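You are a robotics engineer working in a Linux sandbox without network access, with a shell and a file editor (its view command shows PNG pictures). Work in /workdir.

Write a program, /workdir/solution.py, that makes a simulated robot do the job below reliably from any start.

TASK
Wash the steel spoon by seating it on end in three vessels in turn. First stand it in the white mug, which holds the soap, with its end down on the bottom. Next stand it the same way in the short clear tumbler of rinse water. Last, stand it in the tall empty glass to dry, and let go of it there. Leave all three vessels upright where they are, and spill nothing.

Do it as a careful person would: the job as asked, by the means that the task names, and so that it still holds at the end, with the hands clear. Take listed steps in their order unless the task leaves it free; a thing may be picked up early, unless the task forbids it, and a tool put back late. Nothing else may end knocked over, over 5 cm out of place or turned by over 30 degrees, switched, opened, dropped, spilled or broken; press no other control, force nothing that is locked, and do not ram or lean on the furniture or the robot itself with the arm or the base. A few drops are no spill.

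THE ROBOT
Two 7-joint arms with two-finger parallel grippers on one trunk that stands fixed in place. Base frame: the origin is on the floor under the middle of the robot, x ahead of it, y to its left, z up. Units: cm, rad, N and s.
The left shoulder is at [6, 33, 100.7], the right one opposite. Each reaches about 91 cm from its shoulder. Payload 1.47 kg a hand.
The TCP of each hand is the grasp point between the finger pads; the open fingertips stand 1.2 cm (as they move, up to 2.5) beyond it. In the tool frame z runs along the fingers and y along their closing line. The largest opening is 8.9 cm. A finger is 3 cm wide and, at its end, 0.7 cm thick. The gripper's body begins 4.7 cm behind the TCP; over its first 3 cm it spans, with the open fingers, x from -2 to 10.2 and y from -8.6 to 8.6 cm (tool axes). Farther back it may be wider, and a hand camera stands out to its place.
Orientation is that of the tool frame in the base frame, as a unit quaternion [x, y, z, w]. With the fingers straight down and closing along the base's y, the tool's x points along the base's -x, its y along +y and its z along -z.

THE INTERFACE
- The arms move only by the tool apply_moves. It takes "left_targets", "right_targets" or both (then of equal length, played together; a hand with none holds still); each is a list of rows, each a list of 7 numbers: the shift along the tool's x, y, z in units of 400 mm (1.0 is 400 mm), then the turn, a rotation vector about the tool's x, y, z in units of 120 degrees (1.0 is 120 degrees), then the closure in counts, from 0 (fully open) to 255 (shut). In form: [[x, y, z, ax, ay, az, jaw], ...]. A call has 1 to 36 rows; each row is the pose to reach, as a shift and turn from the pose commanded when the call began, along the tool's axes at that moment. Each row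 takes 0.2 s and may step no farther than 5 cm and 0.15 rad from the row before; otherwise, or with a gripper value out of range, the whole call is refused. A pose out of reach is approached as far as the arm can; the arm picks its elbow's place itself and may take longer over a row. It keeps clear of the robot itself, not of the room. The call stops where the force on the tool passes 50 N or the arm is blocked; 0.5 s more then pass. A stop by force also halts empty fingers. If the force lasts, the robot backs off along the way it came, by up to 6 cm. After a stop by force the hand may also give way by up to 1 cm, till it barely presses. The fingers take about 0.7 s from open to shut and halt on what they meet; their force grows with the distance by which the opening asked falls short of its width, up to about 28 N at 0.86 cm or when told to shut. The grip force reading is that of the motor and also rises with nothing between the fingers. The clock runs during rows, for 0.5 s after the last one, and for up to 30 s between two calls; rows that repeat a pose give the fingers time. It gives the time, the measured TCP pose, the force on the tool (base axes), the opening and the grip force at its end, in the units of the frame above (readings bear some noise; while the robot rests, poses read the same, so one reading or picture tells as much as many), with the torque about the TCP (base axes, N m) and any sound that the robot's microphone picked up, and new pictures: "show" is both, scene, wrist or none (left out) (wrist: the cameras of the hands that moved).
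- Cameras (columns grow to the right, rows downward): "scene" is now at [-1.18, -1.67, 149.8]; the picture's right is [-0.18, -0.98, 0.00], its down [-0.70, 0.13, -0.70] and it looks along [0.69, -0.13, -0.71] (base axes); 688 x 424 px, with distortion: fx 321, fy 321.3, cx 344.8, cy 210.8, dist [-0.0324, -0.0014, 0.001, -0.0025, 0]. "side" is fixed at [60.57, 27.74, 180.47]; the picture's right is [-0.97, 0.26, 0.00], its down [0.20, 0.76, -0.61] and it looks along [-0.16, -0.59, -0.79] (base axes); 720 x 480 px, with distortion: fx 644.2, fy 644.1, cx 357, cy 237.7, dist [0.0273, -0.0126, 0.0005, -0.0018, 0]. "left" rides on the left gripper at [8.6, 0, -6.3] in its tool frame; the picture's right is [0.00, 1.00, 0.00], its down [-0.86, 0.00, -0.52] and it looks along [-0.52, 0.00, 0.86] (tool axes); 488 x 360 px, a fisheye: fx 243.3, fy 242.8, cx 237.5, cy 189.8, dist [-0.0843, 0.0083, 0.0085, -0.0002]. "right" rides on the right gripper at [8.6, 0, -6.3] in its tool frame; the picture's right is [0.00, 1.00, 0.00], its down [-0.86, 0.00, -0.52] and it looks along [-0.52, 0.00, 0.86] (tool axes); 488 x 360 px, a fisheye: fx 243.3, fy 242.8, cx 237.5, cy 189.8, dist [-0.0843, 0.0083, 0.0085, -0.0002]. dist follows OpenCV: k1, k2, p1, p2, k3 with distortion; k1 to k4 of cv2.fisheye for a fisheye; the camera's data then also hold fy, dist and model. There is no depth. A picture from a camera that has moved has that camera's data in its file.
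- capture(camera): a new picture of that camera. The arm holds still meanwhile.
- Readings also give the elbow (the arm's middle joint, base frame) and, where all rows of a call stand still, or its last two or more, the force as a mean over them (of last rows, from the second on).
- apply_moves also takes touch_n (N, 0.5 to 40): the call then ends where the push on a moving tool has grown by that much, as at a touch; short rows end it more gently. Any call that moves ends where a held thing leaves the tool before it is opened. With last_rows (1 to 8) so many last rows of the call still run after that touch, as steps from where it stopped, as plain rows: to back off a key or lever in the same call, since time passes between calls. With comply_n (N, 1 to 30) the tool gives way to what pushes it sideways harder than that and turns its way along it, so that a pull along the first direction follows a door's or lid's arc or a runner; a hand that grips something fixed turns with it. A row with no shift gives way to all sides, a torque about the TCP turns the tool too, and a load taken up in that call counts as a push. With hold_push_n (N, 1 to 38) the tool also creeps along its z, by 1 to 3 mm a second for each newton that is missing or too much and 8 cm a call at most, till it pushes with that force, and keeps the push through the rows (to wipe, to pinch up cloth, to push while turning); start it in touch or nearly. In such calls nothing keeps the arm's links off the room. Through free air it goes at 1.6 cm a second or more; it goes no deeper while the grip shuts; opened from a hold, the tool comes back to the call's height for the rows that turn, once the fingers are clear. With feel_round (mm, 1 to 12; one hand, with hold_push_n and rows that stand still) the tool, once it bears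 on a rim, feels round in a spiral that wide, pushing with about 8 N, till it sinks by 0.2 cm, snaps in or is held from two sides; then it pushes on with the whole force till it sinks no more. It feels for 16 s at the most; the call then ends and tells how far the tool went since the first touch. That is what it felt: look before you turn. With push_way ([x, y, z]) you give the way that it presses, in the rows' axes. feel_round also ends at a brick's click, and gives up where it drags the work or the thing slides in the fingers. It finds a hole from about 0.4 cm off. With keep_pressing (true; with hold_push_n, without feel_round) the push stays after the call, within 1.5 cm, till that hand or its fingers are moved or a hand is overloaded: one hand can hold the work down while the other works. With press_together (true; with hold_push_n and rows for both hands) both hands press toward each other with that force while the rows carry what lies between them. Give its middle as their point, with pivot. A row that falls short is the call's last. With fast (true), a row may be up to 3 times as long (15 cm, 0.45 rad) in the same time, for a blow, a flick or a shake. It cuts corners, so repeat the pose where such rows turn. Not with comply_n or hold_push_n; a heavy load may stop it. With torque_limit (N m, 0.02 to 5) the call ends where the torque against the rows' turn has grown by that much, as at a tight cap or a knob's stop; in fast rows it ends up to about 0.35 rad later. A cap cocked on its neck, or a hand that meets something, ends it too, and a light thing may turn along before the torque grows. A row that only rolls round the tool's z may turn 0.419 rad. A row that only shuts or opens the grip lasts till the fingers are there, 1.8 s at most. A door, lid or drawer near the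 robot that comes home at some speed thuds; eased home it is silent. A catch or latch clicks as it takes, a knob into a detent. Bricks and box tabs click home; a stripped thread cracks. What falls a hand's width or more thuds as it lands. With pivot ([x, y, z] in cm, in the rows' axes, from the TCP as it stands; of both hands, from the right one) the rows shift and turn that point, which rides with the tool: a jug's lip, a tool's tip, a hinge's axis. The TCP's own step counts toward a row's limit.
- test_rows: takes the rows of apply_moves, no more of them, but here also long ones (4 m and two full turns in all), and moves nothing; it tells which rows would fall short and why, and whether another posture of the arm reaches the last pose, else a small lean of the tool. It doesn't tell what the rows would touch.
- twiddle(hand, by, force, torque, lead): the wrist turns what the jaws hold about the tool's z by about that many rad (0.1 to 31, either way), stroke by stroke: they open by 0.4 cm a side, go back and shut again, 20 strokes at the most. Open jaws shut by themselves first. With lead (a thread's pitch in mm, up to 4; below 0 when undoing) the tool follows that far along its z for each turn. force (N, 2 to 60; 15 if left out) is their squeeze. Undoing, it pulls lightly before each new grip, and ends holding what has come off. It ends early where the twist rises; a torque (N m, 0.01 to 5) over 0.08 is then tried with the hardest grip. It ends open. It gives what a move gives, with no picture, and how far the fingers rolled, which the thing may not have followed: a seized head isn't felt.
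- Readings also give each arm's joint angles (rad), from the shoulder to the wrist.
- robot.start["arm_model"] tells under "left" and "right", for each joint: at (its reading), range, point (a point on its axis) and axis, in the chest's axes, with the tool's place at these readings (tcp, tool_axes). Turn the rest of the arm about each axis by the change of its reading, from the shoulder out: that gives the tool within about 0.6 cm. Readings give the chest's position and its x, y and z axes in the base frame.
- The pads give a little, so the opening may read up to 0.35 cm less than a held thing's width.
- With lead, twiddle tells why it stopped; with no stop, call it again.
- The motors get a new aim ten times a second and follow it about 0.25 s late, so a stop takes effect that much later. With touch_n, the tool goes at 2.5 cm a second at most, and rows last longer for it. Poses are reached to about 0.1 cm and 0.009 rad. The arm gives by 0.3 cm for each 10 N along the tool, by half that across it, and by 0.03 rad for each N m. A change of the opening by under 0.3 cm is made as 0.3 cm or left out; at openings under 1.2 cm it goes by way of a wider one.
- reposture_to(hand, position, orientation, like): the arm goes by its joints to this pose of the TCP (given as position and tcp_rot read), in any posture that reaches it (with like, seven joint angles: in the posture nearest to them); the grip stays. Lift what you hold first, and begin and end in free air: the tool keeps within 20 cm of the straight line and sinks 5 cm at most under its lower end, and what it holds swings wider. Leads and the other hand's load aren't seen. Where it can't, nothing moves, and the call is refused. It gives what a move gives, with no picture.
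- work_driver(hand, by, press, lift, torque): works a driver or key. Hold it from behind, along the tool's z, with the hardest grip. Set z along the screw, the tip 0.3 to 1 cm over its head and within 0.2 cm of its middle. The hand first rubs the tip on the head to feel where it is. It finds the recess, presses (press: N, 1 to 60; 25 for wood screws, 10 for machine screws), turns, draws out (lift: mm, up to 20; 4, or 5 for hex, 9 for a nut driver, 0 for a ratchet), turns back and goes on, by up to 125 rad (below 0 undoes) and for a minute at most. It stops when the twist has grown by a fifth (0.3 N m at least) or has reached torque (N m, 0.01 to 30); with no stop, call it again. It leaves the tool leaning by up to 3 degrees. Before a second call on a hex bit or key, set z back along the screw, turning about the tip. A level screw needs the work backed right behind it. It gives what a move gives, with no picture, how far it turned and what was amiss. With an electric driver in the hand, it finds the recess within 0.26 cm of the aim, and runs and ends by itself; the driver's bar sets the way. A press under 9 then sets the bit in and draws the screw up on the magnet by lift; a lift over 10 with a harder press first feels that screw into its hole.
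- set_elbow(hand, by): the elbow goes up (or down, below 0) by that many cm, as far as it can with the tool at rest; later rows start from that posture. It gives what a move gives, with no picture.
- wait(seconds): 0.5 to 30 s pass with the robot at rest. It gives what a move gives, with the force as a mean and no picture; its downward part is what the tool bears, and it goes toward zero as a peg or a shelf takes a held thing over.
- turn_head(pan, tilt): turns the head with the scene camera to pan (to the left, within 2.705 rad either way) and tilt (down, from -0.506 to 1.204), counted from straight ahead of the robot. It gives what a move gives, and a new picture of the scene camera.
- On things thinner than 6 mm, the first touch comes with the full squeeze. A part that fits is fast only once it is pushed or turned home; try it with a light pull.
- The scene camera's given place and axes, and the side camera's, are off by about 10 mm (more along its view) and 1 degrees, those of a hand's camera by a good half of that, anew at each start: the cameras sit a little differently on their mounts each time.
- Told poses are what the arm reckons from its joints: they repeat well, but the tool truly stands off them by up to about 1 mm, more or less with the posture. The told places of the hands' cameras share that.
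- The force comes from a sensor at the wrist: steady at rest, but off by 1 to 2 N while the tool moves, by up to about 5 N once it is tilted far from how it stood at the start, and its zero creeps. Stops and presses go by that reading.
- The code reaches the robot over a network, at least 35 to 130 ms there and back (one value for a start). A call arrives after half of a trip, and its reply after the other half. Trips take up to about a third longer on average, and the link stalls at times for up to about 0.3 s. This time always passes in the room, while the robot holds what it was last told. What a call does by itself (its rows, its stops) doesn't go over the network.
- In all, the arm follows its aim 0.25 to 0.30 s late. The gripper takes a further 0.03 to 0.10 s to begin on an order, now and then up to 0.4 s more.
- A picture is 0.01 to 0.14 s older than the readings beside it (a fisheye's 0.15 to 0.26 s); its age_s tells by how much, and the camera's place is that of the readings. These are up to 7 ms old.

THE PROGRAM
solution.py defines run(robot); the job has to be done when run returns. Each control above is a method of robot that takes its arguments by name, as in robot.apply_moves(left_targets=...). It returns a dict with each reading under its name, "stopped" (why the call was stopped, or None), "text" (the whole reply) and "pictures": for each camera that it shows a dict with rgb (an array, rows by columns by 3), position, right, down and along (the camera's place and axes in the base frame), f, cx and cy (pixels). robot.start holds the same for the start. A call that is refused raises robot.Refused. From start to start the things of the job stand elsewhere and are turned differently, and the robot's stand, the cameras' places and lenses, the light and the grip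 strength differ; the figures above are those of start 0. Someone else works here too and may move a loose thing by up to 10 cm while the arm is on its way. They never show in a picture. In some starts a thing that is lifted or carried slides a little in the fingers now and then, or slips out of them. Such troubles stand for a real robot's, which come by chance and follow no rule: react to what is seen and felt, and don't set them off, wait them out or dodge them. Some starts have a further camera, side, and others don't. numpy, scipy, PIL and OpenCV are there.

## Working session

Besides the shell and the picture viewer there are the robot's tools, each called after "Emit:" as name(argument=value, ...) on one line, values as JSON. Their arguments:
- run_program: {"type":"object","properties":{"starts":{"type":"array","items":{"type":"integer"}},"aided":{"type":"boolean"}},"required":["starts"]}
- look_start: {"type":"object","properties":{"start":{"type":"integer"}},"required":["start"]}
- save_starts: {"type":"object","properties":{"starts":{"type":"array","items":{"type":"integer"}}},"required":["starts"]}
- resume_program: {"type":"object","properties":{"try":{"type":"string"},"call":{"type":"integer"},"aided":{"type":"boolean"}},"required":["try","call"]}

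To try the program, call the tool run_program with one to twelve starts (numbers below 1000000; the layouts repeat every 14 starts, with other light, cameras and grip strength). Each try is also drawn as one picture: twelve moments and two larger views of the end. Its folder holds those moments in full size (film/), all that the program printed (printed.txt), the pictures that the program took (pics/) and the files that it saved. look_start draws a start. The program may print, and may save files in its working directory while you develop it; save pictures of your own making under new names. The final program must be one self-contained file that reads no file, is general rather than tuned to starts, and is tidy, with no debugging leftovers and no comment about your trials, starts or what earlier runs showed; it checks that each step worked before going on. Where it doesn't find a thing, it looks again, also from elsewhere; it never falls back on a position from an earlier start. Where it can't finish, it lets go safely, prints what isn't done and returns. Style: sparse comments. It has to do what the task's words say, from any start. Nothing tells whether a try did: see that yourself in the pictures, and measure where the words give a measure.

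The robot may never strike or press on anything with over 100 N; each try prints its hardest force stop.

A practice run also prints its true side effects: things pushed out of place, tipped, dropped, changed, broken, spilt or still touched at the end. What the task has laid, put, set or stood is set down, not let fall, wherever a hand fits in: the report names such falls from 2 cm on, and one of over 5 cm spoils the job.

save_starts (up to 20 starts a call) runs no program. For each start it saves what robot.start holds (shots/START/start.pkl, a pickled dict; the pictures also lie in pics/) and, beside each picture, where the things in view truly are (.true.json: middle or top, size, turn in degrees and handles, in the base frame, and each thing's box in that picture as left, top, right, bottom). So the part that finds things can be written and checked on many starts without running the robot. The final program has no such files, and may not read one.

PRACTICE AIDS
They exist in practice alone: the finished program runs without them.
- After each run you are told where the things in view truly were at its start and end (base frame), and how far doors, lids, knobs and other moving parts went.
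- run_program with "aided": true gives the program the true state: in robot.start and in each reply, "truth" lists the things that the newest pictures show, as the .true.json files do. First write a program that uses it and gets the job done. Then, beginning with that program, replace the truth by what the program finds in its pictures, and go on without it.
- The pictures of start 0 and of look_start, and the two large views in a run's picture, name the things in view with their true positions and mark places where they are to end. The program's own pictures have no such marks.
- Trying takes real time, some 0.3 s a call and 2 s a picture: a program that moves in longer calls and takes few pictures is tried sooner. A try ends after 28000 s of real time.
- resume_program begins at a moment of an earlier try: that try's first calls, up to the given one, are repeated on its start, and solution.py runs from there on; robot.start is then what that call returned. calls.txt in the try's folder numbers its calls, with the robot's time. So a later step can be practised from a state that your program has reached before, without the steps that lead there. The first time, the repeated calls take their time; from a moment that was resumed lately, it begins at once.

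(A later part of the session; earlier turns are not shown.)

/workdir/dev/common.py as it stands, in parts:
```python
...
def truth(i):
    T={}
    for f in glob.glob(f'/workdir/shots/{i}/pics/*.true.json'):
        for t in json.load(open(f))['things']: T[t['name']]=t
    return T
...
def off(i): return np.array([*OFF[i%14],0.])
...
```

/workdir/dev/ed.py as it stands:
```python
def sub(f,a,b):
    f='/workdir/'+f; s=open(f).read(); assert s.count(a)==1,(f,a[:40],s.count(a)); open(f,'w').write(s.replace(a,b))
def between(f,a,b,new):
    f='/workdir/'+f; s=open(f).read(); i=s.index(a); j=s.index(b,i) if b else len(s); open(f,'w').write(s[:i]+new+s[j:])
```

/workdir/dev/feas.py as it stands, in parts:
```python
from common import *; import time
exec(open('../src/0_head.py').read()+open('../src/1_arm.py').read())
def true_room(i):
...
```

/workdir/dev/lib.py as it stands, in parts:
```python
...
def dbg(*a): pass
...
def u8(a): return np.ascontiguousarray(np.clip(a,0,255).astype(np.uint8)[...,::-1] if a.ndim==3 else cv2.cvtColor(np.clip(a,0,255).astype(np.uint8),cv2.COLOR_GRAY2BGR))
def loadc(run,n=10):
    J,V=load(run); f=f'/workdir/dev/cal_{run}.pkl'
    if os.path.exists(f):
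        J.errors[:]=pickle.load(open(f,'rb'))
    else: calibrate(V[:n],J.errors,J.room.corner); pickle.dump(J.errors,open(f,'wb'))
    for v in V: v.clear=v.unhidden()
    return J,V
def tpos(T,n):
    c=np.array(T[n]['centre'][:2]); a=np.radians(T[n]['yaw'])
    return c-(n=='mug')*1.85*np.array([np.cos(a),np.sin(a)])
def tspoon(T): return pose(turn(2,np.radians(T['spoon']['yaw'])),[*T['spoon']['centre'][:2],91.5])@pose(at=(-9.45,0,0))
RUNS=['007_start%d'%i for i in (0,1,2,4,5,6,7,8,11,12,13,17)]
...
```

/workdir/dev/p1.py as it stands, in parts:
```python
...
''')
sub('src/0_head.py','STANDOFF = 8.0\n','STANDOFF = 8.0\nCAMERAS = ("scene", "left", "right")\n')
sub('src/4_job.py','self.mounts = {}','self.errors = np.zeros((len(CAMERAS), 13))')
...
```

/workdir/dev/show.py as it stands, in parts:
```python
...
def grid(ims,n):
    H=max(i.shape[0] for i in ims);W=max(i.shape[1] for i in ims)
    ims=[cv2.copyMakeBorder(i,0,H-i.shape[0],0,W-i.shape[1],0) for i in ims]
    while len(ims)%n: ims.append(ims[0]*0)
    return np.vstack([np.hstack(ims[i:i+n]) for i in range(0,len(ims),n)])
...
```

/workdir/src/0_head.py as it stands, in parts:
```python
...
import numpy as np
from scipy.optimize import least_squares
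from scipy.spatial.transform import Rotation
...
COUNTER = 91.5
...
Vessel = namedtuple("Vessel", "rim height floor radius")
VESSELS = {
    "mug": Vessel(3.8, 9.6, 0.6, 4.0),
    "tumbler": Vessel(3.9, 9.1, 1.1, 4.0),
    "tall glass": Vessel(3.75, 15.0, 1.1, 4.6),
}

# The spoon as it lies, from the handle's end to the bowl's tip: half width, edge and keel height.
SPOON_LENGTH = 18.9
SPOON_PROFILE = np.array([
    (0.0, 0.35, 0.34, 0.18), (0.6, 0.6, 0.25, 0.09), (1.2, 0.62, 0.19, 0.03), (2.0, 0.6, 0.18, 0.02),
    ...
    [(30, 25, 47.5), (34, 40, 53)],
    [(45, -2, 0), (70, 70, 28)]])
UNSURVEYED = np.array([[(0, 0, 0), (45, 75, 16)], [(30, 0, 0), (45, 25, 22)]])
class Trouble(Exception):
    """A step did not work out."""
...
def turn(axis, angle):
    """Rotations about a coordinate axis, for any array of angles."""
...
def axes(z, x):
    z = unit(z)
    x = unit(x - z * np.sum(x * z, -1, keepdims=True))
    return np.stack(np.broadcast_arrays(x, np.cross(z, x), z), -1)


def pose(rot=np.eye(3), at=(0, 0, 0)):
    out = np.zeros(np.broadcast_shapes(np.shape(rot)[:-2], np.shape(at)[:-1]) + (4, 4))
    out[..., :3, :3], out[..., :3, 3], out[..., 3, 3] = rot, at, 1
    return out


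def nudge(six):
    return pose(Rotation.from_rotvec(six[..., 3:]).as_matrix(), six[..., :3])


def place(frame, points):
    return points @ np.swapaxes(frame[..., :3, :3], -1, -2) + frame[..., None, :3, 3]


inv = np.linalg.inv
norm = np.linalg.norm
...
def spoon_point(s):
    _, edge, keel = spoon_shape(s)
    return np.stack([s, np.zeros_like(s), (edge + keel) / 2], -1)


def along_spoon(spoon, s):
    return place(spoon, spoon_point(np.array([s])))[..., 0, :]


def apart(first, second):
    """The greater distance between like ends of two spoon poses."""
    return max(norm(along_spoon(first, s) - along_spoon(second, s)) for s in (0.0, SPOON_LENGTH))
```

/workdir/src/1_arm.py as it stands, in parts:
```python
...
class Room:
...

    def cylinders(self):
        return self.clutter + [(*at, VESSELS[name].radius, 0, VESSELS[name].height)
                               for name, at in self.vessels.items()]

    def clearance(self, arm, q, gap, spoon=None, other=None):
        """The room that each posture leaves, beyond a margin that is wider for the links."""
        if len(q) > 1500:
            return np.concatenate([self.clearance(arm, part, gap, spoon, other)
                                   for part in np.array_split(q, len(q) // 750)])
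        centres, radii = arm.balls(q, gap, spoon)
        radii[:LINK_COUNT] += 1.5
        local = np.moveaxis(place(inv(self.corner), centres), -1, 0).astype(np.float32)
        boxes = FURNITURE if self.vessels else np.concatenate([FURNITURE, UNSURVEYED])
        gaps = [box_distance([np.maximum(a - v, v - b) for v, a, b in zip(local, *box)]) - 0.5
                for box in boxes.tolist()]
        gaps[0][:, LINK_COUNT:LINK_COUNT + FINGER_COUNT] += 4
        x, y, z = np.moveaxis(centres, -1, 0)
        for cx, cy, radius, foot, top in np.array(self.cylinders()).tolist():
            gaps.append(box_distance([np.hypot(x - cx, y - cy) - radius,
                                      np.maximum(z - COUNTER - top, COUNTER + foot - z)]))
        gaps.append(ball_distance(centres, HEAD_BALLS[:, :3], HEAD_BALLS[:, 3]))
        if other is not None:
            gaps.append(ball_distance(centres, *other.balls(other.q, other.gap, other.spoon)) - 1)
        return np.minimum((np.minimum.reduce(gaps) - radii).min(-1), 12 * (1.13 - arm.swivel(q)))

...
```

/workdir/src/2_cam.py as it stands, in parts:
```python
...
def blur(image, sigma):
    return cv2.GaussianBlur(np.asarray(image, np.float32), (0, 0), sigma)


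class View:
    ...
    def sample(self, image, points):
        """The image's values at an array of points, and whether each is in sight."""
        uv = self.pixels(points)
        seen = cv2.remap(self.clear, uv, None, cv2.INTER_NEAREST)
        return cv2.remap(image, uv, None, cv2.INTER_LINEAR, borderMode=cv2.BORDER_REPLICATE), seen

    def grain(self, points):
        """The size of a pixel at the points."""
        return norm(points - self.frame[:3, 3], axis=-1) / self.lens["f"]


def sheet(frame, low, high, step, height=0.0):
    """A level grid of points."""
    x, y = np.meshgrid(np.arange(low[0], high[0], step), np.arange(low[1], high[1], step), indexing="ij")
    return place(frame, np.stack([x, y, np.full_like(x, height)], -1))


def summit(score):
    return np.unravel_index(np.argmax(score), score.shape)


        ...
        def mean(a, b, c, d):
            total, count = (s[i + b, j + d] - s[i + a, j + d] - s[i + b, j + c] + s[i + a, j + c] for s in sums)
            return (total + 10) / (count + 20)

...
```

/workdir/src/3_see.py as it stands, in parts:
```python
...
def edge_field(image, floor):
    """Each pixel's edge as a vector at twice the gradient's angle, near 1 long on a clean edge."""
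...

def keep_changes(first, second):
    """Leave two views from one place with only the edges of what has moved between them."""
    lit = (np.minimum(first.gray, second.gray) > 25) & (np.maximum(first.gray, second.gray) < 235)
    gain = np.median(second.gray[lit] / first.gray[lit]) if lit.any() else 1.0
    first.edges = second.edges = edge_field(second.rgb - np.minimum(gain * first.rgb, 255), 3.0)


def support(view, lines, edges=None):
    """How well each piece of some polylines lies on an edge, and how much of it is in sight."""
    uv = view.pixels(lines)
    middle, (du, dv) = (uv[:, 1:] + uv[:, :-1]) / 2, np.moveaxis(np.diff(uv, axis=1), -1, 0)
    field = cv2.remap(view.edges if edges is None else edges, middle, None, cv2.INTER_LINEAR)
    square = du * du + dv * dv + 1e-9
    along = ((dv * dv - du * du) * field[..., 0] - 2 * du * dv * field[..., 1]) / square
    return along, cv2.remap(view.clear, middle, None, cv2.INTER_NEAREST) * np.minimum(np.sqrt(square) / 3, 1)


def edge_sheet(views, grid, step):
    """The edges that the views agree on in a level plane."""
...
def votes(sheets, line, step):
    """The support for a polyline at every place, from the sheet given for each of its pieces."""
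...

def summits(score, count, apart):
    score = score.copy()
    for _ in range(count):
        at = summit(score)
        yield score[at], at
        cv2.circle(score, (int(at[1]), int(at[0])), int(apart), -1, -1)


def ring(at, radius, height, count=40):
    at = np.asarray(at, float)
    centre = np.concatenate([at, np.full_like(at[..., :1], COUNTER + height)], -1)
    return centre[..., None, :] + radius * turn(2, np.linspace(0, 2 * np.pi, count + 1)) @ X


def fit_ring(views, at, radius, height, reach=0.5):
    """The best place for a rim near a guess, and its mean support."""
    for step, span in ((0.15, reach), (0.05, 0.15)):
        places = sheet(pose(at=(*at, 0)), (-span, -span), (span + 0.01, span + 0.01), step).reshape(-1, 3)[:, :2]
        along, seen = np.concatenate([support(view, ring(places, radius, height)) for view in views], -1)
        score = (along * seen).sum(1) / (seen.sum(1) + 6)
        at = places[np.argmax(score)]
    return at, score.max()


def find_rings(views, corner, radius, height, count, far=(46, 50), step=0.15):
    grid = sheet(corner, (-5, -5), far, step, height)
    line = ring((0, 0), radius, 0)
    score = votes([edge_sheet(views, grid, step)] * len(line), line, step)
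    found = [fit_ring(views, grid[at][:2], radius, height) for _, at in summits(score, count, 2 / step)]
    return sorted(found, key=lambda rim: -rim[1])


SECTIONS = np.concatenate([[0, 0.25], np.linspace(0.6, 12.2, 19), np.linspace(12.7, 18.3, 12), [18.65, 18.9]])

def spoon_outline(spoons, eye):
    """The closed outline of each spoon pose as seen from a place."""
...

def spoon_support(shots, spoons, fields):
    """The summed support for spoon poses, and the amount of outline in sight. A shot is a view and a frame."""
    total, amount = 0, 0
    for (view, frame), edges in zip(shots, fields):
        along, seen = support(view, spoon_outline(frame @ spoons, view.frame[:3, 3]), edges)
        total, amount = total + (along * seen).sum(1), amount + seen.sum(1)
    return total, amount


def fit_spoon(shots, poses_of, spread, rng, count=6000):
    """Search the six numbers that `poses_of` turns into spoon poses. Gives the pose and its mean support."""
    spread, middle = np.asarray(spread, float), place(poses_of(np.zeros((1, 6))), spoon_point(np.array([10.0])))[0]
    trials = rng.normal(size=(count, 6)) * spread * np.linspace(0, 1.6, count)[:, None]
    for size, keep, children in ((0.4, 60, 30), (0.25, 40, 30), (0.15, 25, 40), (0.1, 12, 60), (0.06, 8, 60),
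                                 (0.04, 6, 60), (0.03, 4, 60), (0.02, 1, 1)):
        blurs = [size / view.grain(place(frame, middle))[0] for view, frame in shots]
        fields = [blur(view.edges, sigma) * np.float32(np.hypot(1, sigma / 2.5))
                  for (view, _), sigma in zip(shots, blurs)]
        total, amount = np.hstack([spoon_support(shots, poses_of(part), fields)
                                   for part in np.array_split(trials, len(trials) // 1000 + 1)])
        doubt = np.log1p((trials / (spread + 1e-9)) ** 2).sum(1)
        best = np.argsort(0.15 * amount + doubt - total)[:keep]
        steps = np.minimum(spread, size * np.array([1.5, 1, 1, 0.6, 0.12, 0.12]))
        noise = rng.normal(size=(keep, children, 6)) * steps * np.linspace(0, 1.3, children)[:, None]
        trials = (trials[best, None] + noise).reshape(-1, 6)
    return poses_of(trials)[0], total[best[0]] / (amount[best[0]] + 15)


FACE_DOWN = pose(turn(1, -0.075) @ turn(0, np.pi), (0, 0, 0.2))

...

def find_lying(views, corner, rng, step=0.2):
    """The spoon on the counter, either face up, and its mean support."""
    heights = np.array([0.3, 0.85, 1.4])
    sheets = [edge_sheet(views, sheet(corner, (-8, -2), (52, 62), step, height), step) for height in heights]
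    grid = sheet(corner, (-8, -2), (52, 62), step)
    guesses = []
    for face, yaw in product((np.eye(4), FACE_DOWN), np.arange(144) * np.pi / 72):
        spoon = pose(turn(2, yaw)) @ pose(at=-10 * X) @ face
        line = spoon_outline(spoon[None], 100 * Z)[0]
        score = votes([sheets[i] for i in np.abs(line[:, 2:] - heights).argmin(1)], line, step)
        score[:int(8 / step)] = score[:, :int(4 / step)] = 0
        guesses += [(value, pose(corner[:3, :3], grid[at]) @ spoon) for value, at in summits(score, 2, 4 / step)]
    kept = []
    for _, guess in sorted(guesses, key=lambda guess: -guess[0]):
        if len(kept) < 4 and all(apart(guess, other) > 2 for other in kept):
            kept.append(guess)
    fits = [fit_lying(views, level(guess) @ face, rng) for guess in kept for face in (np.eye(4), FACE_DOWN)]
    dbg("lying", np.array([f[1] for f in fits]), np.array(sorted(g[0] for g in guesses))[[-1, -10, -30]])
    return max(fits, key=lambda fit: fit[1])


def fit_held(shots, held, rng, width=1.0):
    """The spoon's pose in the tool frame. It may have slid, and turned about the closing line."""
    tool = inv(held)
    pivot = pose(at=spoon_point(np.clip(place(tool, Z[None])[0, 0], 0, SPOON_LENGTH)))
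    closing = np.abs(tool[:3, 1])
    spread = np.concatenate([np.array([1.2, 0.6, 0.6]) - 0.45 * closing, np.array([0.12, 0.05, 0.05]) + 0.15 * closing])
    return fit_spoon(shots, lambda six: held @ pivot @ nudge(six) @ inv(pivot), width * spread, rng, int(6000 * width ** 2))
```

```bash
cd /workdir/dev; cat > e20.py <<'EOF'
from lib import *
import sys
J,V=loadc(sys.argv[1]); cv2.imwrite('/tmp/s.png',grid([u8(v.rgb) for v in V[:9]],3))
for i in range(14):
    T=truth(i); print(i,[(n,(np.array(t['centre'])-off(i)-[42,-38,91.5]).round(0).tolist()) for n,t in T.items()])
EOF
python3 e20.py 007_start1
```

```text
0 [('spoon', [27.0, 20.0, 1.0]), ('mug', [6.0, 11.0, 5.0]), ('tumbler', [5.0, 25.0, 5.0]), ('tall glass', [24.0, 8.0, 8.0]), ('black pot', [14.0, 58.0, 5.0])]
1 [('spoon', [20.0, 34.0, 1.0]), ('mug', [7.0, 12.0, 5.0]), ('tumbler', [12.0, 26.0, 5.0]), ('tall glass', [22.0, 6.0, 8.0]), ('black pot', [14.0, 58.0, 5.0])]
2 [('spoon', [20.0, 34.0, 1.0]), ('mug', [22.0, 5.0, 5.0]), ('tumbler', [13.0, 18.0, 5.0]), ('tall glass', [29.0, 24.0, 8.0]), ('black pot', [14.0, 58.0, 5.0])]
3 [('spoon', [25.0, 27.0, 1.0]), ('mug', [11.0, 3.0, 5.0]), ('tumbler', [7.0, 23.0, 5.0]), ('tall glass', [26.0, 15.0, 8.0]), ('freezer door', [-6.0, -37.0, 52.0])]
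4 [('spoon', [28.0, 20.0, 1.0]), ('mug', [14.0, 6.0, 5.0]), ('tumbler', [8.0, 30.0, 5.0]), ('tall glass', [28.0, 8.0, 8.0]), ('black pot', [14.0, 58.0, 5.0])]
5 [('spoon', [20.0, 34.0, 1.0]), ('mug', [20.0, 4.0, 5.0]), ('tumbler', [14.0, 18.0, 5.0]), ('tall glass', [29.0, 24.0, 8.0]), ('black pot', [14.0, 58.0, 5.0])]
6 [('spoon', [20.0, 34.0, 1.0]), ('mug', [9.0, 8.0, 5.0]), ('tumbler', [11.0, 23.0, 5.0]), ('tall glass', [26.0, 13.0, 8.0]), ('black pot', [14.0, 58.0, 5.0])]
7 [('spoon', [20.0, 34.0, 1.0]), ('mug', [12.0, 5.0, 5.0]), ('tumbler', [15.0, 19.0, 5.0]), ('tall glass', [35.0, 22.0, 8.0]), ('black pot', [14.0, 58.0, 5.0])]
8 [('spoon', [20.0, 34.0, 1.0]), ('mug', [13.0, 5.0, 5.0]), ('tumbler', [7.0, 22.0, 5.0]), ('tall glass', [25.0, 20.0, 8.0]), ('black pot', [14.0, 58.0, 5.0])]
9 [('spoon', [30.0, 33.0, 1.0]), ('mug', [8.0, 8.0, 5.0]), ('tumbler', [14.0, 22.0, 5.0]), ('tall glass', [22.0, 9.0, 8.0]), ('black pot', [14.0, 58.0, 5.0])]
10 [('spoon', [19.0, 33.0, 1.0]), ('mug', [7.0, 13.0, 5.0]), ('tumbler', [4.0, 32.0, 5.0]), ('tall glass', [27.0, 21.0, 8.0]), ('black pot', [14.0, 58.0, 5.0])]
11 [('spoon', [14.0, 30.0, 1.0]), ('mug', [22.0, 6.0, 5.0]), ('tumbler', [14.0, 20.0, 5.0]), ('tall glass', [32.0, 20.0, 8.0]), ('black pot', [14.0, 58.0, 5.0])]
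12 [('spoon', [20.0, 34.0, 1.0]), ('mug', [18.0, 7.0, 5.0]), ('tumbler', [12.0, 21.0, 5.0]), ('tall glass', [26.0, 24.0, 8.0]), ('black pot', [14.0, 58.0, 5.0])]
13 [('spoon', [20.0, 34.0, 1.0]), ('mug', [16.0, 10.0, 5.0]), ('tumbler', [3.0, 6.0, 5.0]), ('tall glass', [21.0, 23.0, 8.0]), ('black pot', [14.0, 58.0, 5.0])]
```

View /tmp/s.png

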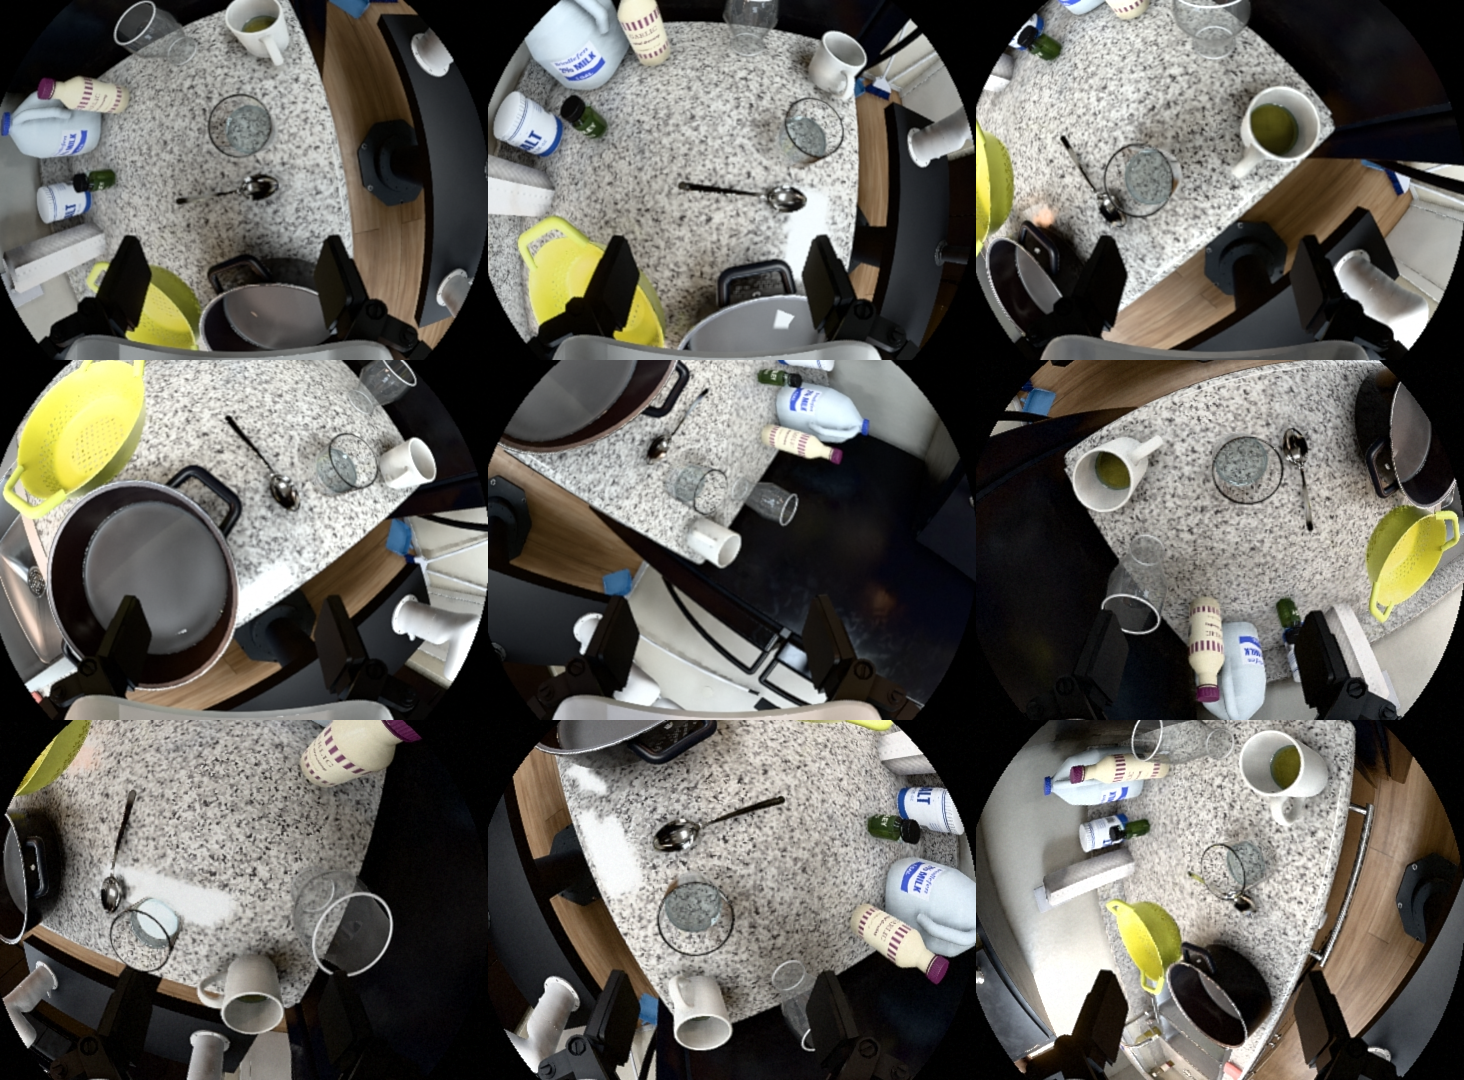

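```bash
cd /workdir/dev; cat > p2.py <<'EOF'
from ed import *
f='src/3_see.py'
between(f,'def keep_changes','def support','''def changes(first, second):
    """The edges of what has moved between two views from one place."""
    lit = (np.minimum(first.gray, second.gray) > 25) & (np.maximum(first.gray, second.gray) < 235)
    gain = np.median(second.gray[lit] / first.gray[lit]) if lit.any() else 1.0
    return edge_field(second.rgb - np.minimum(gain * first.rgb, 255), 3.0)


''')
sub(f,'def support(view, lines, edges=None):','def support(view, edges, lines):')
sub(f,'view.edges if edges is None else edges','edges')
sub(f,'''        along, seen = np.concatenate([support(view, ring(places, radius, height)) for view in views], -1)
''','''        rings = ring(places, radius, height)
        along, seen = np.concatenate([support(view, view.edges, rings) for view in views], -1)
''')
sub(f,'def summits(score, count, apart):','def summits(score, count, spacing):')
sub(f,'int(apart), -1, -1)','int(spacing), -1, -1)')
between(f,'def find_rings','SECTIONS =','''def find_rings(views, corner, radius, height, far=(46, 52), step=0.15):
    """Level rims of one size with their support, the plainest first."""
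    grid = sheet(corner, (-5, -5), far, step, height)
    line = ring((0, 0), radius, 0)
    score = votes([edge_sheet(views, grid, step)] * len(line), line, step)
    fits = [fit_ring(views, grid[at][:2], radius, height) for _, at in summits(score, 4, 1.5 * radius / step)]
    dbg("rings", height, np.array([f[1] for f in fits]))
    return sorted(fits, key=lambda fit: -fit[1])


def balanced(view, corner):
    """The picture in units of the stone's own colour."""
    colours, seen = view.sample(view.rgb, sheet(corner, (0, 0), (42, 42), 0.5))
    return (view.rgb + 1) / (np.median(colours[seen >= seen.max()], 0) + 1)


def mean_seen(views, images, points):
    """The mean of the images at the points over the views that see them, drawn to 0 where few do."""
    values, seen = np.stack([view.sample(np.float32(image), points) for view, image in zip(views, images)], 1)
    return (values * seen).sum(0) / (seen.sum(0) + 0.5)


def find_vessels(views, corner):
    """Where the vessels stand. Of the two low rims the mug's is the lighter."""
    mug, tumbler, glass = VESSELS.values()
    rim, height = (mug.rim + tumbler.rim) / 2, (mug.height + tumbler.height) / 2
    low = find_rings(views, corner, rim, height)[:2]
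    tall = find_rings(views, corner, glass.rim, glass.height)[:1]
    light = [balanced(view, corner).mean(2) for view in views]
    low.sort(key=lambda fit: -mean_seen(views, light, ring([fit[0]], rim, height)).mean())
    dbg("light", np.array([mean_seen(views, light, ring([fit[0]], rim, height)).mean() for fit in low]))
    places, scores = zip(*low, *tall)
    if min(scores) < 0.3 or min(norm(a - b) for a, b in combinations(places, 2)) < 7:
        raise Trouble("not all three vessels were found")
    return {name: fit_ring(views, at, vessel.rim, vessel.height)[0]
            for (name, vessel), at in zip(VESSELS.items(), places)}


def find_handle(views, corner, at):
    """The way from the mug's axis to the middle of its handle."""
    ways = turn(2, np.arange(72) * np.pi / 36)
    bow = np.array([(5.5, 0, 8), (6.5, 0, 7.6), (7.2, 0, 6.5), (7.3, 0, 5), (7, 0, 3.5)])
    white = [np.minimum(cv2.erode(balanced(view, corner).min(2), np.ones((3, 3))), 1) for view in views]
    score = mean_seen(views, white, place(pose(ways, (*at, COUNTER)), bow)).mean(1)
    return 5.7 * ways[np.argmax(score), :2, 0]


def find_clutter(views, corner):
    """Cylinders round the pot and its handles, and round whatever is coloured."""
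    found = []
    for at, score in find_rings(views, corner, POT.rim, POT.height, (60, 80), 0.25)[:1]:
        if score > 0.15:
            found += [(*at, POT.radius, 0, POT.height), (*at, POT.radius + 4.5, POT.height - 3, POT.height - 1)]
    tinted = []
    for view in views:
        colour = blur(balanced(view, corner), 1)
        tinted.append(np.ptp(colour, axis=2) > 0.12 * colour.max(2) + 0.05)
    floor, heights = sheet(corner, (2, 1), (46, 66), 0.7), np.arange(1.0, 26)
    solid = np.array([mean_seen(views, tinted, floor + height * Z) > 0.75 for height in heights])
    labels, count = label(solid)
    for level_of, i, j in (np.nonzero(labels == k + 1) for k in range(count)):
        if len(i) > 25:
            at, radius = cv2.minEnclosingCircle(np.float32(floor[i, j, :2]))
            found.append((*at, radius + 0.5, 0, heights[level_of].max() + 1))
    return found


''')
between(f,'def spoon_support','def fit_spoon','''def spoon_support(shots, spoons):
    """The summed support for spoon poses, and the amount of outline in sight."""
    total, amount = 0, 0
    for view, edges, frame in shots:
        along, seen = support(view, edges, spoon_outline(frame @ spoons, view.frame[:3, 3]))
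        total, amount = total + (along * seen).sum(1), amount + seen.sum(1)
    return total, amount


def still(views):
    """A shot is a view, its edges and the frame that carries the spoon. These are of a spoon at rest."""
    return [(view, view.edges, np.eye(4)) for view in views]


''')
between(f,'        blurs = [size','                                   for part','''        blurred = []
        for view, edges, frame in shots:
            sigma = size / view.grain(place(frame, middle))[0]
            blurred.append((view, blur(edges, sigma) * np.float32(np.hypot(1, sigma / 2.5)), frame))
        total, amount = np.hstack([spoon_support(blurred, poses_of(part))
''')
between(f,'FACE_DOWN =','def find_lying','''FACE_DOWN = pose(at=12 * X) @ pose(turn(1, -0.03) @ turn(0, np.pi)) @ pose(at=(-12, 0, -1.7))


def fit_lying(views, guess, rng, lengthwise=0.7):
    pivot = pose(at=spoon_point(11.5))
    rocking = 0.01 if guess[2, 2] > 0 else 0.07
    return fit_spoon(still(views), lambda six: guess @ pivot @ nudge(six) @ inv(pivot),
                     (lengthwise, 0.4, 0.05, 0.12, rocking, 0.04), rng, int(2000 * lengthwise))


''')
sub(f,'heights = np.array([0.3, 0.85, 1.4])','heights = np.array([0.3, 0.85, 1.4])')
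sub(f,'def fit_held','''def find_standing(views, at, vessel, rng):
    """The spoon on its tip in a vessel, however it leans, and its mean support."""
    foot = pose(axes(X, -Z), (*at, COUNTER + vessel.floor + 2.4))
    upright = pose(axes(np.array([-0.03, 0, 1]), X).T) @ pose(at=-spoon_point(16.5))
    return fit_spoon(still(views), lambda six: foot @ nudge(six * (1, 1, 1, 0, 1, 1)) @ pose(turn(0, six[:, 3])) @ upright,
                     (0.2, 1.5, 1.5, 2.5, *[4.5 / vessel.height] * 2), rng, 40000)


def fit_held''')
sub('src/0_head.py','''}

# The spoon as''','''}
POT = Vessel(11.8, 10.6, 0.4, 12.4)

# The spoon as''')
sub('src/0_head.py','from scipy.optimize','from scipy.ndimage import label\nfrom scipy.optimize')
EOF
python3 p2.py; cat > e21.py <<'EOF'
from lib import *
import lib; lib.dbg=lambda *a: print(*a,end=' ')
for run in RUNS+['006_start9','006_start10','006_start3']:
    J,V=loadc(run); W=V[:10]; T={t['name']:t for t in J.log[0][2]['truth']}; T={**V[9].T,**T}; t=time.time(); C=J.room.corner
    print(run[9:],end=' '); P=find_vessels(W,C); h=find_handle(W,C,P['mug']); cl=np.array(find_clutter(W,C)); cl[:,:2]-=C[:2,3]
    print('\n    ',np.array([norm(P[n]-tpos(T,n)) for n in P]),'handle %.0f'%((np.degrees(np.arctan2(h[1],h[0]))-T['mug']['yaw']+180)%360-180),*np.delete(cl,3,1).round(1),'%.1fs'%(time.time()-t))
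EOF
python3 e21.py
```

```text
0 rings 9.35 [0.8  0.7  0.26 0.28] rings 15.0 [0.8  0.04 0.15 0.05] light [0.97 0.6 ] rings 10.6 [0.67 0.52 0.1  0.26] 
     [0.24 0.25 0.22] handle 0 [13.2 57.  12.4 10.6] [13.2 57.  16.9  9.6] [33.3 54.2 17.  26. ] [43.9 26.2  2.6  8. ] [41.6 14.6  5.9 23. ] [39.2 10.7  7.3 24. ] 1.2s
1 rings 9.35 [0.75 0.65 0.25 0.15] rings 15.0 [0.81 0.06 0.04 0.08] light [0.98 0.63] rings 10.6 [0.65 0.55 0.04 0.09] 
     [0.14 0.16 0.11] handle 3 [13.1 57.  12.4 10.6] [13.1 57.  16.9  9.6] [35.  54.2 15.8 19. ] [44.3 26.2  2.3  8. ] [27.9 48.6  5.5 22. ] [40.5  9.4  6.5 23. ] 1.1s
2 rings 9.35 [0.79 0.69 0.25 0.31] rings 15.0 [0.61 0.1  0.11 0.15] light [0.81 0.59] rings 10.6 [0.65 0.49 0.09 0.06] 
     [0.26 0.27 0.3 ] handle 138 [13.  57.  12.4 10.6] [13.  57.  16.9  9.6] [34.5 54.2 16.1 20. ] [40.9 15.7  7.2 26. ] [ 2.7 59.1  2.7  9. ] [20.2 57.   3.6 19. ] [39.8  9.8  6.3 23. ] 1.1s
4 rings 9.35 [0.82 0.71 0.3  0.24] rings 15.0 [0.8  0.05 0.17 0.12] light [0.89 0.58] rings 10.6 [0.7  0.52 0.11 0.1 ] 
     [0.15 0.16 0.11] handle 4 [13.2 57.  12.4 10.6] [13.2 57.  16.9  9.6] [35.  54.1 15.9 22. ] [43.9 26.2  2.5  8. ] [41.6 15.   5.3 16. ] [28.2 60.9  6.5 16. ] [39.8  9.8  5.1 23. ] 1.1s
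5 rings 9.35 [0.83 0.7  0.28 0.25] rings 15.0 [0.67 0.06 0.14 0.04] light [0.9  0.54] rings 10.6 [0.72 0.55 0.11 0.23] 
     [0.18 0.11 0.15] handle 119 [13.2 57.1 12.4 10.6] [13.2 57.1 16.9  9.6] [33.3 54.2 17.  26. ] [41.2 15.4  6.2 26. ] [36.7 23.8  4.4 21. ] [38.8 10.1  9.2 24. ] 1.0s
6 rings 9.35 [0.8  0.7  0.29 0.33] rings 15.0 [0.65 0.07 0.1  0.08] light [0.85 0.62] rings 10.6 [0.68 0.51 0.12 0.08] 
     [0.19 0.07 0.22] handle 3 [13.2 57.  12.4 10.6] [13.2 57.  16.9  9.6] [33.8 54.2 16.6 20. ] [44.1 25.9  2.7  8. ] [20.  63.7  4.6 12. ] [41.6 15.   5.7 24. ] [ 9.7 64.   3.6 13. ] [26.8 55.9 11.3 20. ] [20.9 54.9  3.  18. ] [39.4  8.   8.2 24. ] 1.1s
7 rings 9.35 [0.8  0.66 0.28 0.17] rings 15.0 [0.48 0.08 0.15 0.14] light [0.82 0.63] rings 10.6 [0.62 0.54 0.21 0.04] 
     [0.03 0.21 0.22] handle -2 [13.  57.  12.4 10.6] [13.  57.  16.9  9.6] [32.9 54.5 17.  26. ] [44.  16.8  2.7 14. ] [43.8 13.1  2.8 21. ] [39.8  9.8  6.  23. ] [13.9 54.2  3.6 26. ] 1.1s
8 rings 9.35 [0.75 0.68 0.15 0.27] rings 15.0 [0.67 0.07 0.16 0.09] light [0.9  0.59] rings 10.6 [0.69 0.56 0.11 0.03] 
     [0.24 0.07 0.25] handle 1 [13.4 57.  12.4 10.6] [13.4 57.  16.9  9.6] [36.1 53.6 15.5 20. ] [43.7 25.8  2.5  8. ] [ 2.7 58.8  3.   9. ] [40.7 16.2  7.2 23. ] [23.4 58.8  5.7 18. ] [40.2  9.   7.4 23. ] [17.8 60.1  3.5 24. ] 1.1s
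11 rings 9.35 [0.76 0.66 0.29 0.29] rings 15.0 [0.56 0.08 0.16 0.12] light [0.88 0.6 ] rings 10.6 [0.69 0.54 0.12 0.04] 
     [0.2  0.07 0.15] handle -167 [13.  57.2 12.4 10.6] [13.  57.2 16.9  9.6] [35.2 53.9 15.9 22. ] [33.9 63.   4.   4. ] [41.2 15.   6.  23. ] [39.8  9.8  6.  23. ] [15.  55.6  5.4 26. ] [21.2 45.8  3.  26. ] 1.1s
12 rings 9.35 [0.84 0.71 0.27 0.3 ] rings 15.0 [0.66 0.07 0.12 0.02] light [0.85 0.59] rings 10.6 [0.67 0.55 0.09 0.25] 
     [0.13 0.07 0.05] handle -4 [13.3 57.  12.4 10.6] [13.3 57.  16.9  9.6] [33.3 54.2 17.  26. ] [44.3 26.2  2.3  9. ] [40.1  9.4  5.8 23. ] [13.2 54.7  3.1 26. ] 1.1s
13 rings 9.35 [0.75 0.59 0.28 0.25] rings 15.0 [ 0.64  0.09 -0.02  0.1 ] light [0.99 0.31] rings 10.6 [0.62 0.56 0.06 0.11] 
     [0.13 0.1  0.16] handle -147 [13.1 57.  12.4 10.6] [13.1 57.  16.9  9.6] [34.9 54.4 15.7 22. ] [44.3 26.2  2.3  8. ] [44.3 16.1  2.5 13. ] [41.2 15.3  2.8 15. ] [23.7 45.8  2.7 17. ] [39.1 10.1  4.3 22. ] 1.1s
17 rings 9.35 [0.8  0.69 0.35 0.23] rings 15.0 [0.69 0.18 0.03 0.08] light [0.89 0.55] rings 10.6 [0.75 0.6  0.1  0.3 ] 
     [0.24 0.11 0.25] handle 95 [13.3 56.9 12.4 10.6] [13.3 56.9 16.9  9.6] [ 3.4 55.6  4.   7. ] [33.5 52.5 18.1 24. ] [44.5 25.9  2.5  8. ] [38.4  1.7  4.1 24. ] [39.4  9.8  4.1 23. ] 1.0s
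9 rings 9.35 [0.79 0.65 0.08 0.24] rings 15.0 [0.78 0.03 0.1  0.05] light [0.82 0.63] rings 10.6 [0.65 0.55 0.08 0.09] 
     [0.08 0.22 0.21] handle 3 [13.2 57.  12.4 10.6] [13.2 57.  16.9  9.6] [29.1 54.5 20.1 26. ] [44.3 26.2  2.3  8. ] [41.8 15.   5.5 24. ] [36.3 22.   2.6 19. ] [39.4  9.4  6.2 23. ] [36.2  4.4  7.1 26. ] 1.0s
10 rings 9.35 [0.73 0.65 0.28 0.27] rings 15.0 [0.65 0.04 0.11 0.14] light [1.03 0.6 ] rings 10.6 [0.67 0.52 0.3  0.09] 
     [0.33 0.05 0.32] handle -159 [13.2 56.9 12.4 10.6] [13.2 56.9 16.9  9.6] [33.9 54.2 16.5 26. ] [44.2 25.9  2.1  8. ] [35.9  1.   2.3 23. ] [38.1  9.8  6.3 24. ] [30.4  3.5  4.  25. ] [ 2.7 48.9  3.  26. ] 1.0s
3 rings 9.35 [0.78 0.66 0.31 0.09] rings 15.0 [0.64 0.06 0.06 0.16] light [0.86 0.63] rings 10.6 [0.64 0.54 0.33 0.09] 
     [0.14 0.21 0.  ] handle 100 [12.9 57.  12.4 10.6] [12.9 57.  16.9  9.6] [34.1 54.5 16.2 24. ] [44.3 26.2  2.3  8. ] [40.1 10.4  5.4 23. ] [25.1 44.8  4.2 25. ] 1.0s
```

```bash
cd /workdir/dev; cat > e22.py <<'EOF'
from lib import *
from scipy.ndimage import binary_propagation, binary_dilation
ims=[]
for run in RUNS+['006_start9','006_start10','006_start3']:
    J,V=loadc(run); views=V[:10]; corner=J.room.corner
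    hues=[]
    for view in views:
        colour=blur(balanced(view,corner),1.5)
        tint=colour@np.exp(2j*np.pi*np.arange(3)/3)/(colour.max(2)+0.2)
        hues.append(tint/np.maximum(np.abs(tint),0.15))
    floor=sheet(corner,(0,0),(50,75),1.0)
    vote=np.stack([np.hypot(*(mean_seen(views,map(part,hues),floor+h*Z) for part in (np.real,np.imag))) for h in range(28)],-1)
    solid=vote>0.75
    seed=solid&(np.arange(28)==3)
    solid&=binary_propagation(seed,mask=binary_dilation(solid))
    H=(solid*np.arange(28)).max(2)
    im=cv2.applyColorMap(np.uint8(H*9),cv2.COLORMAP_JET)[::-1,::-1]; im=cv2.resize(im,None,fx=4,fy=4,interpolation=cv2.INTER_NEAREST); im[:2]=255; im[:,:2]=255; ims.append(im)
    print(run[9:],H[35:44,6:14].max(),H[25:,38:].max(),end=' | ')
cv2.imwrite('/tmp/s.png',grid(ims,5))
EOF
python3 e22.py
```

```text
0 26 22 | 1 0 22 | 2 27 18 | 4 26 21 | 5 27 22 | 6 26 22 | 7 0 21 | 8 20 19 | 11 27 23 | 12 0 21 | 13 26 21 | 17 0 21 | 9 27 23 | 10 0 18 | 3 0 22 | 
```

View /tmp/s.png

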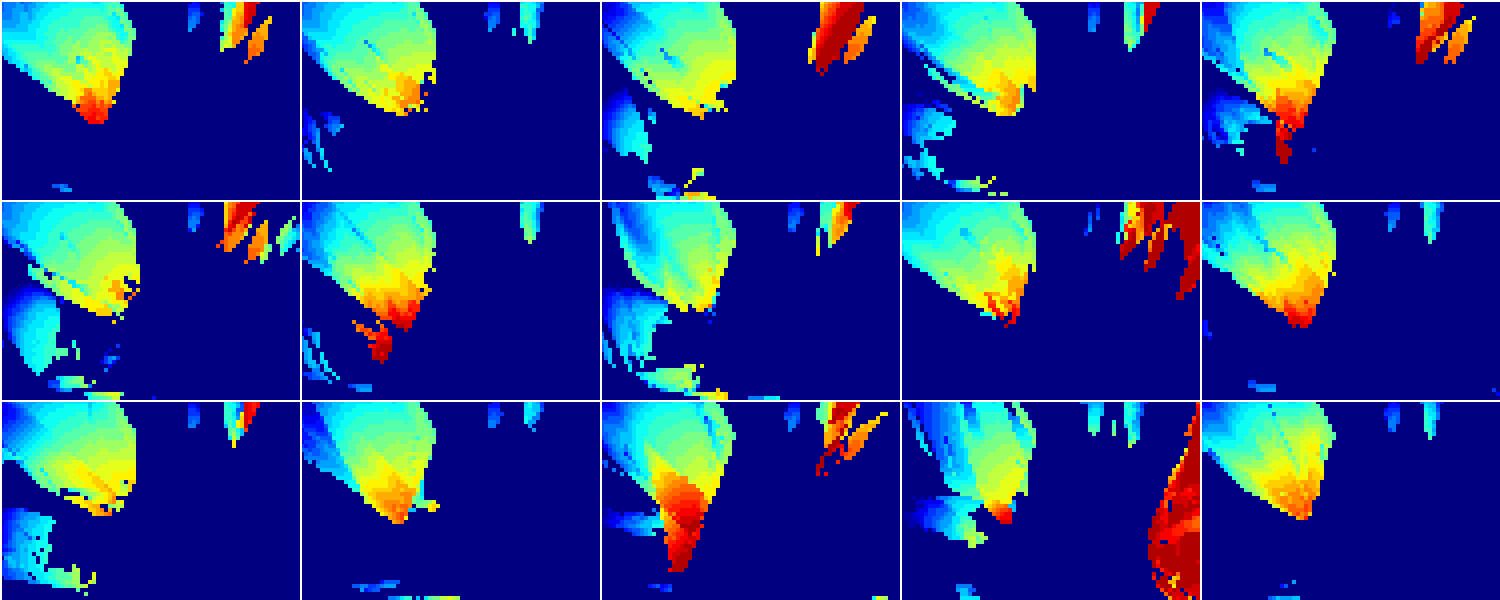

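```bash
cd /workdir/dev; cat > p3.py <<'EOF'
from ed import *
f='src/3_see.py'
between(f,'def find_handle','SECTIONS =','''def find_clutter(views, corner):
    """Cylinders round the pot and the colander with their handles, and round the purple-capped bottle."""
    found = [(*at, *part) for at, score in find_rings(views, corner, 11.8, 10.6, (60, 80), 0.25)[:2]
             for part in PAN if score > 0.3]
    purple = []
    for view in views:
        red, green, blue = np.moveaxis(blur(balanced(view, corner), 1), -1, 0)
        purple.append(np.minimum(red, blue) > 1.25 * green + 0.04)
    grid = sheet(corner, (0, 0), (50, 60), 0.4, BOTTLE[2] - 2)
    cap = blur(mean_seen(views, purple, grid), 2)
    dbg("cap", cap.max())
    return found + [(*grid[summit(cap)][:2], *BOTTLE)] * bool(cap.max() > 0.3)


''')
sub('src/0_head.py','POT = Vessel(11.8, 10.6, 0.4, 12.4)\n','''
# Other things, as upright cylinders: radius, foot and top.
MUG_HANDLE = (7.7, 1.5, 8.5)
PAN = [(12.4, 0, 11), (16.9, 7.5, 10), (14.5, 7.5, 14)]
BOTTLE = (3.6, 0, 22)
''')
sub('src/0_head.py','from scipy.ndimage import label\n','')
sub('src/0_head.py','[(45, -2, 0), (70, 70, 28)]','[(44, -2, 0), (70, 70, 28)]')
between('src/1_arm.py','    def cylinders','    def clearance','''    def cylinders(self):
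        vessels = [(*at, VESSELS[name].radius, 0, VESSELS[name].height) for name, at in self.vessels.items()]
        return self.clutter + vessels + ([(*self.vessels["mug"], *MUG_HANDLE)] if vessels else [])

''')
EOF
python3 p3.py; cat > e21.py <<'EOF'
from lib import *
import lib; lib.dbg=lambda *a: print(*a,end=' ')
for run in RUNS+['006_start9','006_start10','006_start3']:
    J,V=loadc(run); W=V[:10]; C=J.room.corner
    print(run[9:],end=' '); cl=np.array(find_clutter(W,C)); cl[:,:2]-=C[:2,3]; print(*cl[::3,:2].round(1))
EOF
python3 e21.py; cat > e15.py <<'EOF'
from lib import *
rng=np.random.default_rng(0); ims=[]
for run in RUNS:
    if run[9:] in ('1','7'): continue
    J,V=loadc(run); P=find_vessels(V[:10],J.room.corner)
    for n,tag,k in J.notes:
        W=[v for v in V if n-3<v.n<=n]; T=W[-1].T
        if tag=='lying':
            S0,s0=fit_lying(W,tspoon(T),rng,3)
            F=[fit_lying(W,pose(at=turn(2,rng.uniform(0,7))@X*rng.uniform(2,10))@tspoon(T),rng,3) for _ in range(6)]
            print(run[9:],n,'lying %.2f err %.1f'%(s0,apart(S0,tspoon(T))),'false %.2f'%max([s for S,s in F if apart(S,S0)>1]+[0]))
        if tag=='bottom':
            tip=along_spoon(W[0].tools[k['arm']]@k['spoon'],18.)[:2]; name=min(VESSELS,key=lambda m:norm(P[m]-tip)); ve=VESSELS[name]; p=P[name]
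            at,s=fit_ring(W,p,ve.rim,ve.height)
            false=[fit_ring(W,p+(turn(2,rng.uniform(0,7))@X)[:2]*rng.uniform(2.5,10),ve.rim,ve.height)[1] for _ in range(80)]
            print('    ',name,at-p,'%.2f'%s,np.array([fit_ring([v],p,ve.rim,ve.height)[1] for v in W]),'false %.2f'%max(false))
EOF
python3 e15.py
```

```text
0 rings 10.6 [0.67 0.52 0.1  0.26] cap 0.8987834 [13.2 57. ] [38.3 55. ] [39.2 10. ]
1 rings 10.6 [0.65 0.55 0.04 0.09] cap 0.9024425 [13.1 57. ] [38.8 54.2] [39.2 10. ]
2 rings 10.6 [0.65 0.49 0.09 0.06] cap 0.8780499 [13. 57.] [38.8 54. ] [38.8 10. ]
4 rings 10.6 [0.7  0.52 0.11 0.1 ] cap 0.8870414 [13.2 57. ] [38.9 54.5] [39.2 10. ]
5 rings 10.6 [0.72 0.55 0.11 0.23] cap 0.90977675 [13.2 57.1] [38.2 55. ] [39.2 10. ]
6 rings 10.6 [0.68 0.51 0.12 0.08] cap 0.89582247 [13.2 57. ] [38.8 54.1] [39.6  9.6]
7 rings 10.6 [0.62 0.54 0.21 0.04] cap 0.90660506 [13. 57.] [38.2 55.2] [39.2 10. ]
8 rings 10.6 [0.69 0.56 0.11 0.03] cap 0.90199727 [13.4 57. ] [38.9 54.3] [39.2  9.6]
11 rings 10.6 [0.69 0.54 0.12 0.04] cap 0.90487653 [13.  57.2] [38.5 54.9] [39.2 10. ]
12 rings 10.6 [0.67 0.55 0.09 0.25] cap 0.9100636 [13.3 57. ] [38.4 55. ] [39.2 10. ]
13 rings 10.6 [0.62 0.56 0.06 0.11] cap 0.86068445 [13.1 57. ] [38.8 54.5] [39.2 10. ]
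17 rings 10.6 [0.75 0.6  0.1  0.3 ] cap 0.867194 [13.3 56.9] [39. 54.] [39.2  9.6]
9 rings 10.6 [0.65 0.55 0.08 0.09] cap 0.9059914 [13.2 57. ] [38.4 54.9] [39.6 10. ]
10 rings 10.6 [0.67 0.52 0.3  0.09] cap 0.9028669 [13.2 56.9] [38.7 54.6] [38.8 10. ]
3 rings 10.6 [0.64 0.54 0.33 0.09] cap 0.88841134 [12.9 57. ] [38.8 54.5] [39.2 10. ]
0 51 lying 0.42 err 0.2 false 0.17
0 58 lying 0.48 err 0.2 false 0.14
     mug [-0.05  0.05] 0.78 [0.   0.7  0.76] false 0.19
     tumbler [ 0.1  -0.05] 0.57 [0.   0.54 0.63] false 0.20
     tall glass [-0.65 -0.2 ] 0.58 [0.   0.68 0.44] false 0.24
2 48 lying 0.42 err 0.2 false 0.32
2 55 lying 0.43 err 0.2 false 0.13
     mug [0.3  0.05] 0.72 [0.  0.7 0.7] false 0.20
     tumbler [ 0.25 -0.3 ] 0.57 [0.   0.5  0.59] false 0.12
     tall glass [-0.5  -0.05] 0.49 [0.   0.57 0.44] false 0.20
4 52 lying 0.42 err 0.3 false 0.33
4 59 lying 0.46 err 0.1 false 0.17
     mug [0.   0.05] 0.72 [0.   0.63 0.71] false 0.23
     tumbler [ 0.  -0.3] 0.51 [0.26 0.42 0.62] false 0.28
     tall glass [-0.2   0.45] 0.66 [0.   0.64 0.67] false 0.28
5 48 lying 0.41 err 0.2 false 0.18
5 55 lying 0.44 err 0.3 false 0.26
5 74 lying 0.39 err 0.6 false 0.13
5 81 lying 0.34 err 0.4 false 0.25
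     mug [0.15 0.  ] 0.74 [0.68 0.69 0.68] false 0.19
     tumbler [ 0.   -0.15] 0.54 [0.4  0.5  0.64] false 0.15
     tall glass [0.   0.15] 0.57 [0.35 0.69 0.47] false 0.14
6 45 lying 0.38 err 0.2 false 0.14
6 52 lying 0.42 err 0.2 false 0.17
8 46 lying 0.48 err 0.1 false 0.33
8 53 lying 0.48 err 0.2 false 0.16
8 67 lying 0.36 err 0.1 false 0.31
8 74 lying 0.42 err 0.1 false 0.17
     mug [0.2  0.05] 0.72 [0.61 0.61 0.7 ] false 0.19
     tumbler [0.3 0. ] 0.54 [0.32 0.47 0.67] false 0.15
     tall glass [-0.55 -0.6 ] 0.49 [0.22 0.56 0.43] false 0.21
11 56 lying 0.50 err 0.2 false 0.11
11 63 lying 0.46 err 0.1 false 0.42
12 45 lying 0.48 err 0.1 false 0.21
12 52 lying 0.46 err 0.2 false 0.22
     mug [-0.05  0.2 ] 0.65 [0.26 0.72 0.47] false 0.27
     tumbler [0.25 0.05] 0.62 [0.   0.7  0.47] false 0.27
     tall glass [0.2 0. ] 0.42 [0.   0.43 0.39] false 0.20
13 48 lying 0.41 err 0.1 false 0.12
13 55 lying 0.44 err 0.1 false 0.31
     mug [0.2  0.05] 0.64 [0.07 0.61 0.65] false 0.24
     tumbler [ 0.05 -0.15] 0.44 [0.   0.26 0.55] false 0.11
     tall glass [-0.2  0.3] 0.49 [0.   0.58 0.37] false 0.21
17 50 lying 0.46 err 0.3 false 0.13
17 57 lying 0.51 err 0.2 false 0.22
     mug [0.15 0.  ] 0.76 [0.   0.72 0.71] false 0.20
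     tumbler [ 0.4 -0.2] 0.59 [0.   0.54 0.63] false 0.19
     tall glass [-0.6   0.55] 0.36 [0.   0.51 0.18] false 0.20
```

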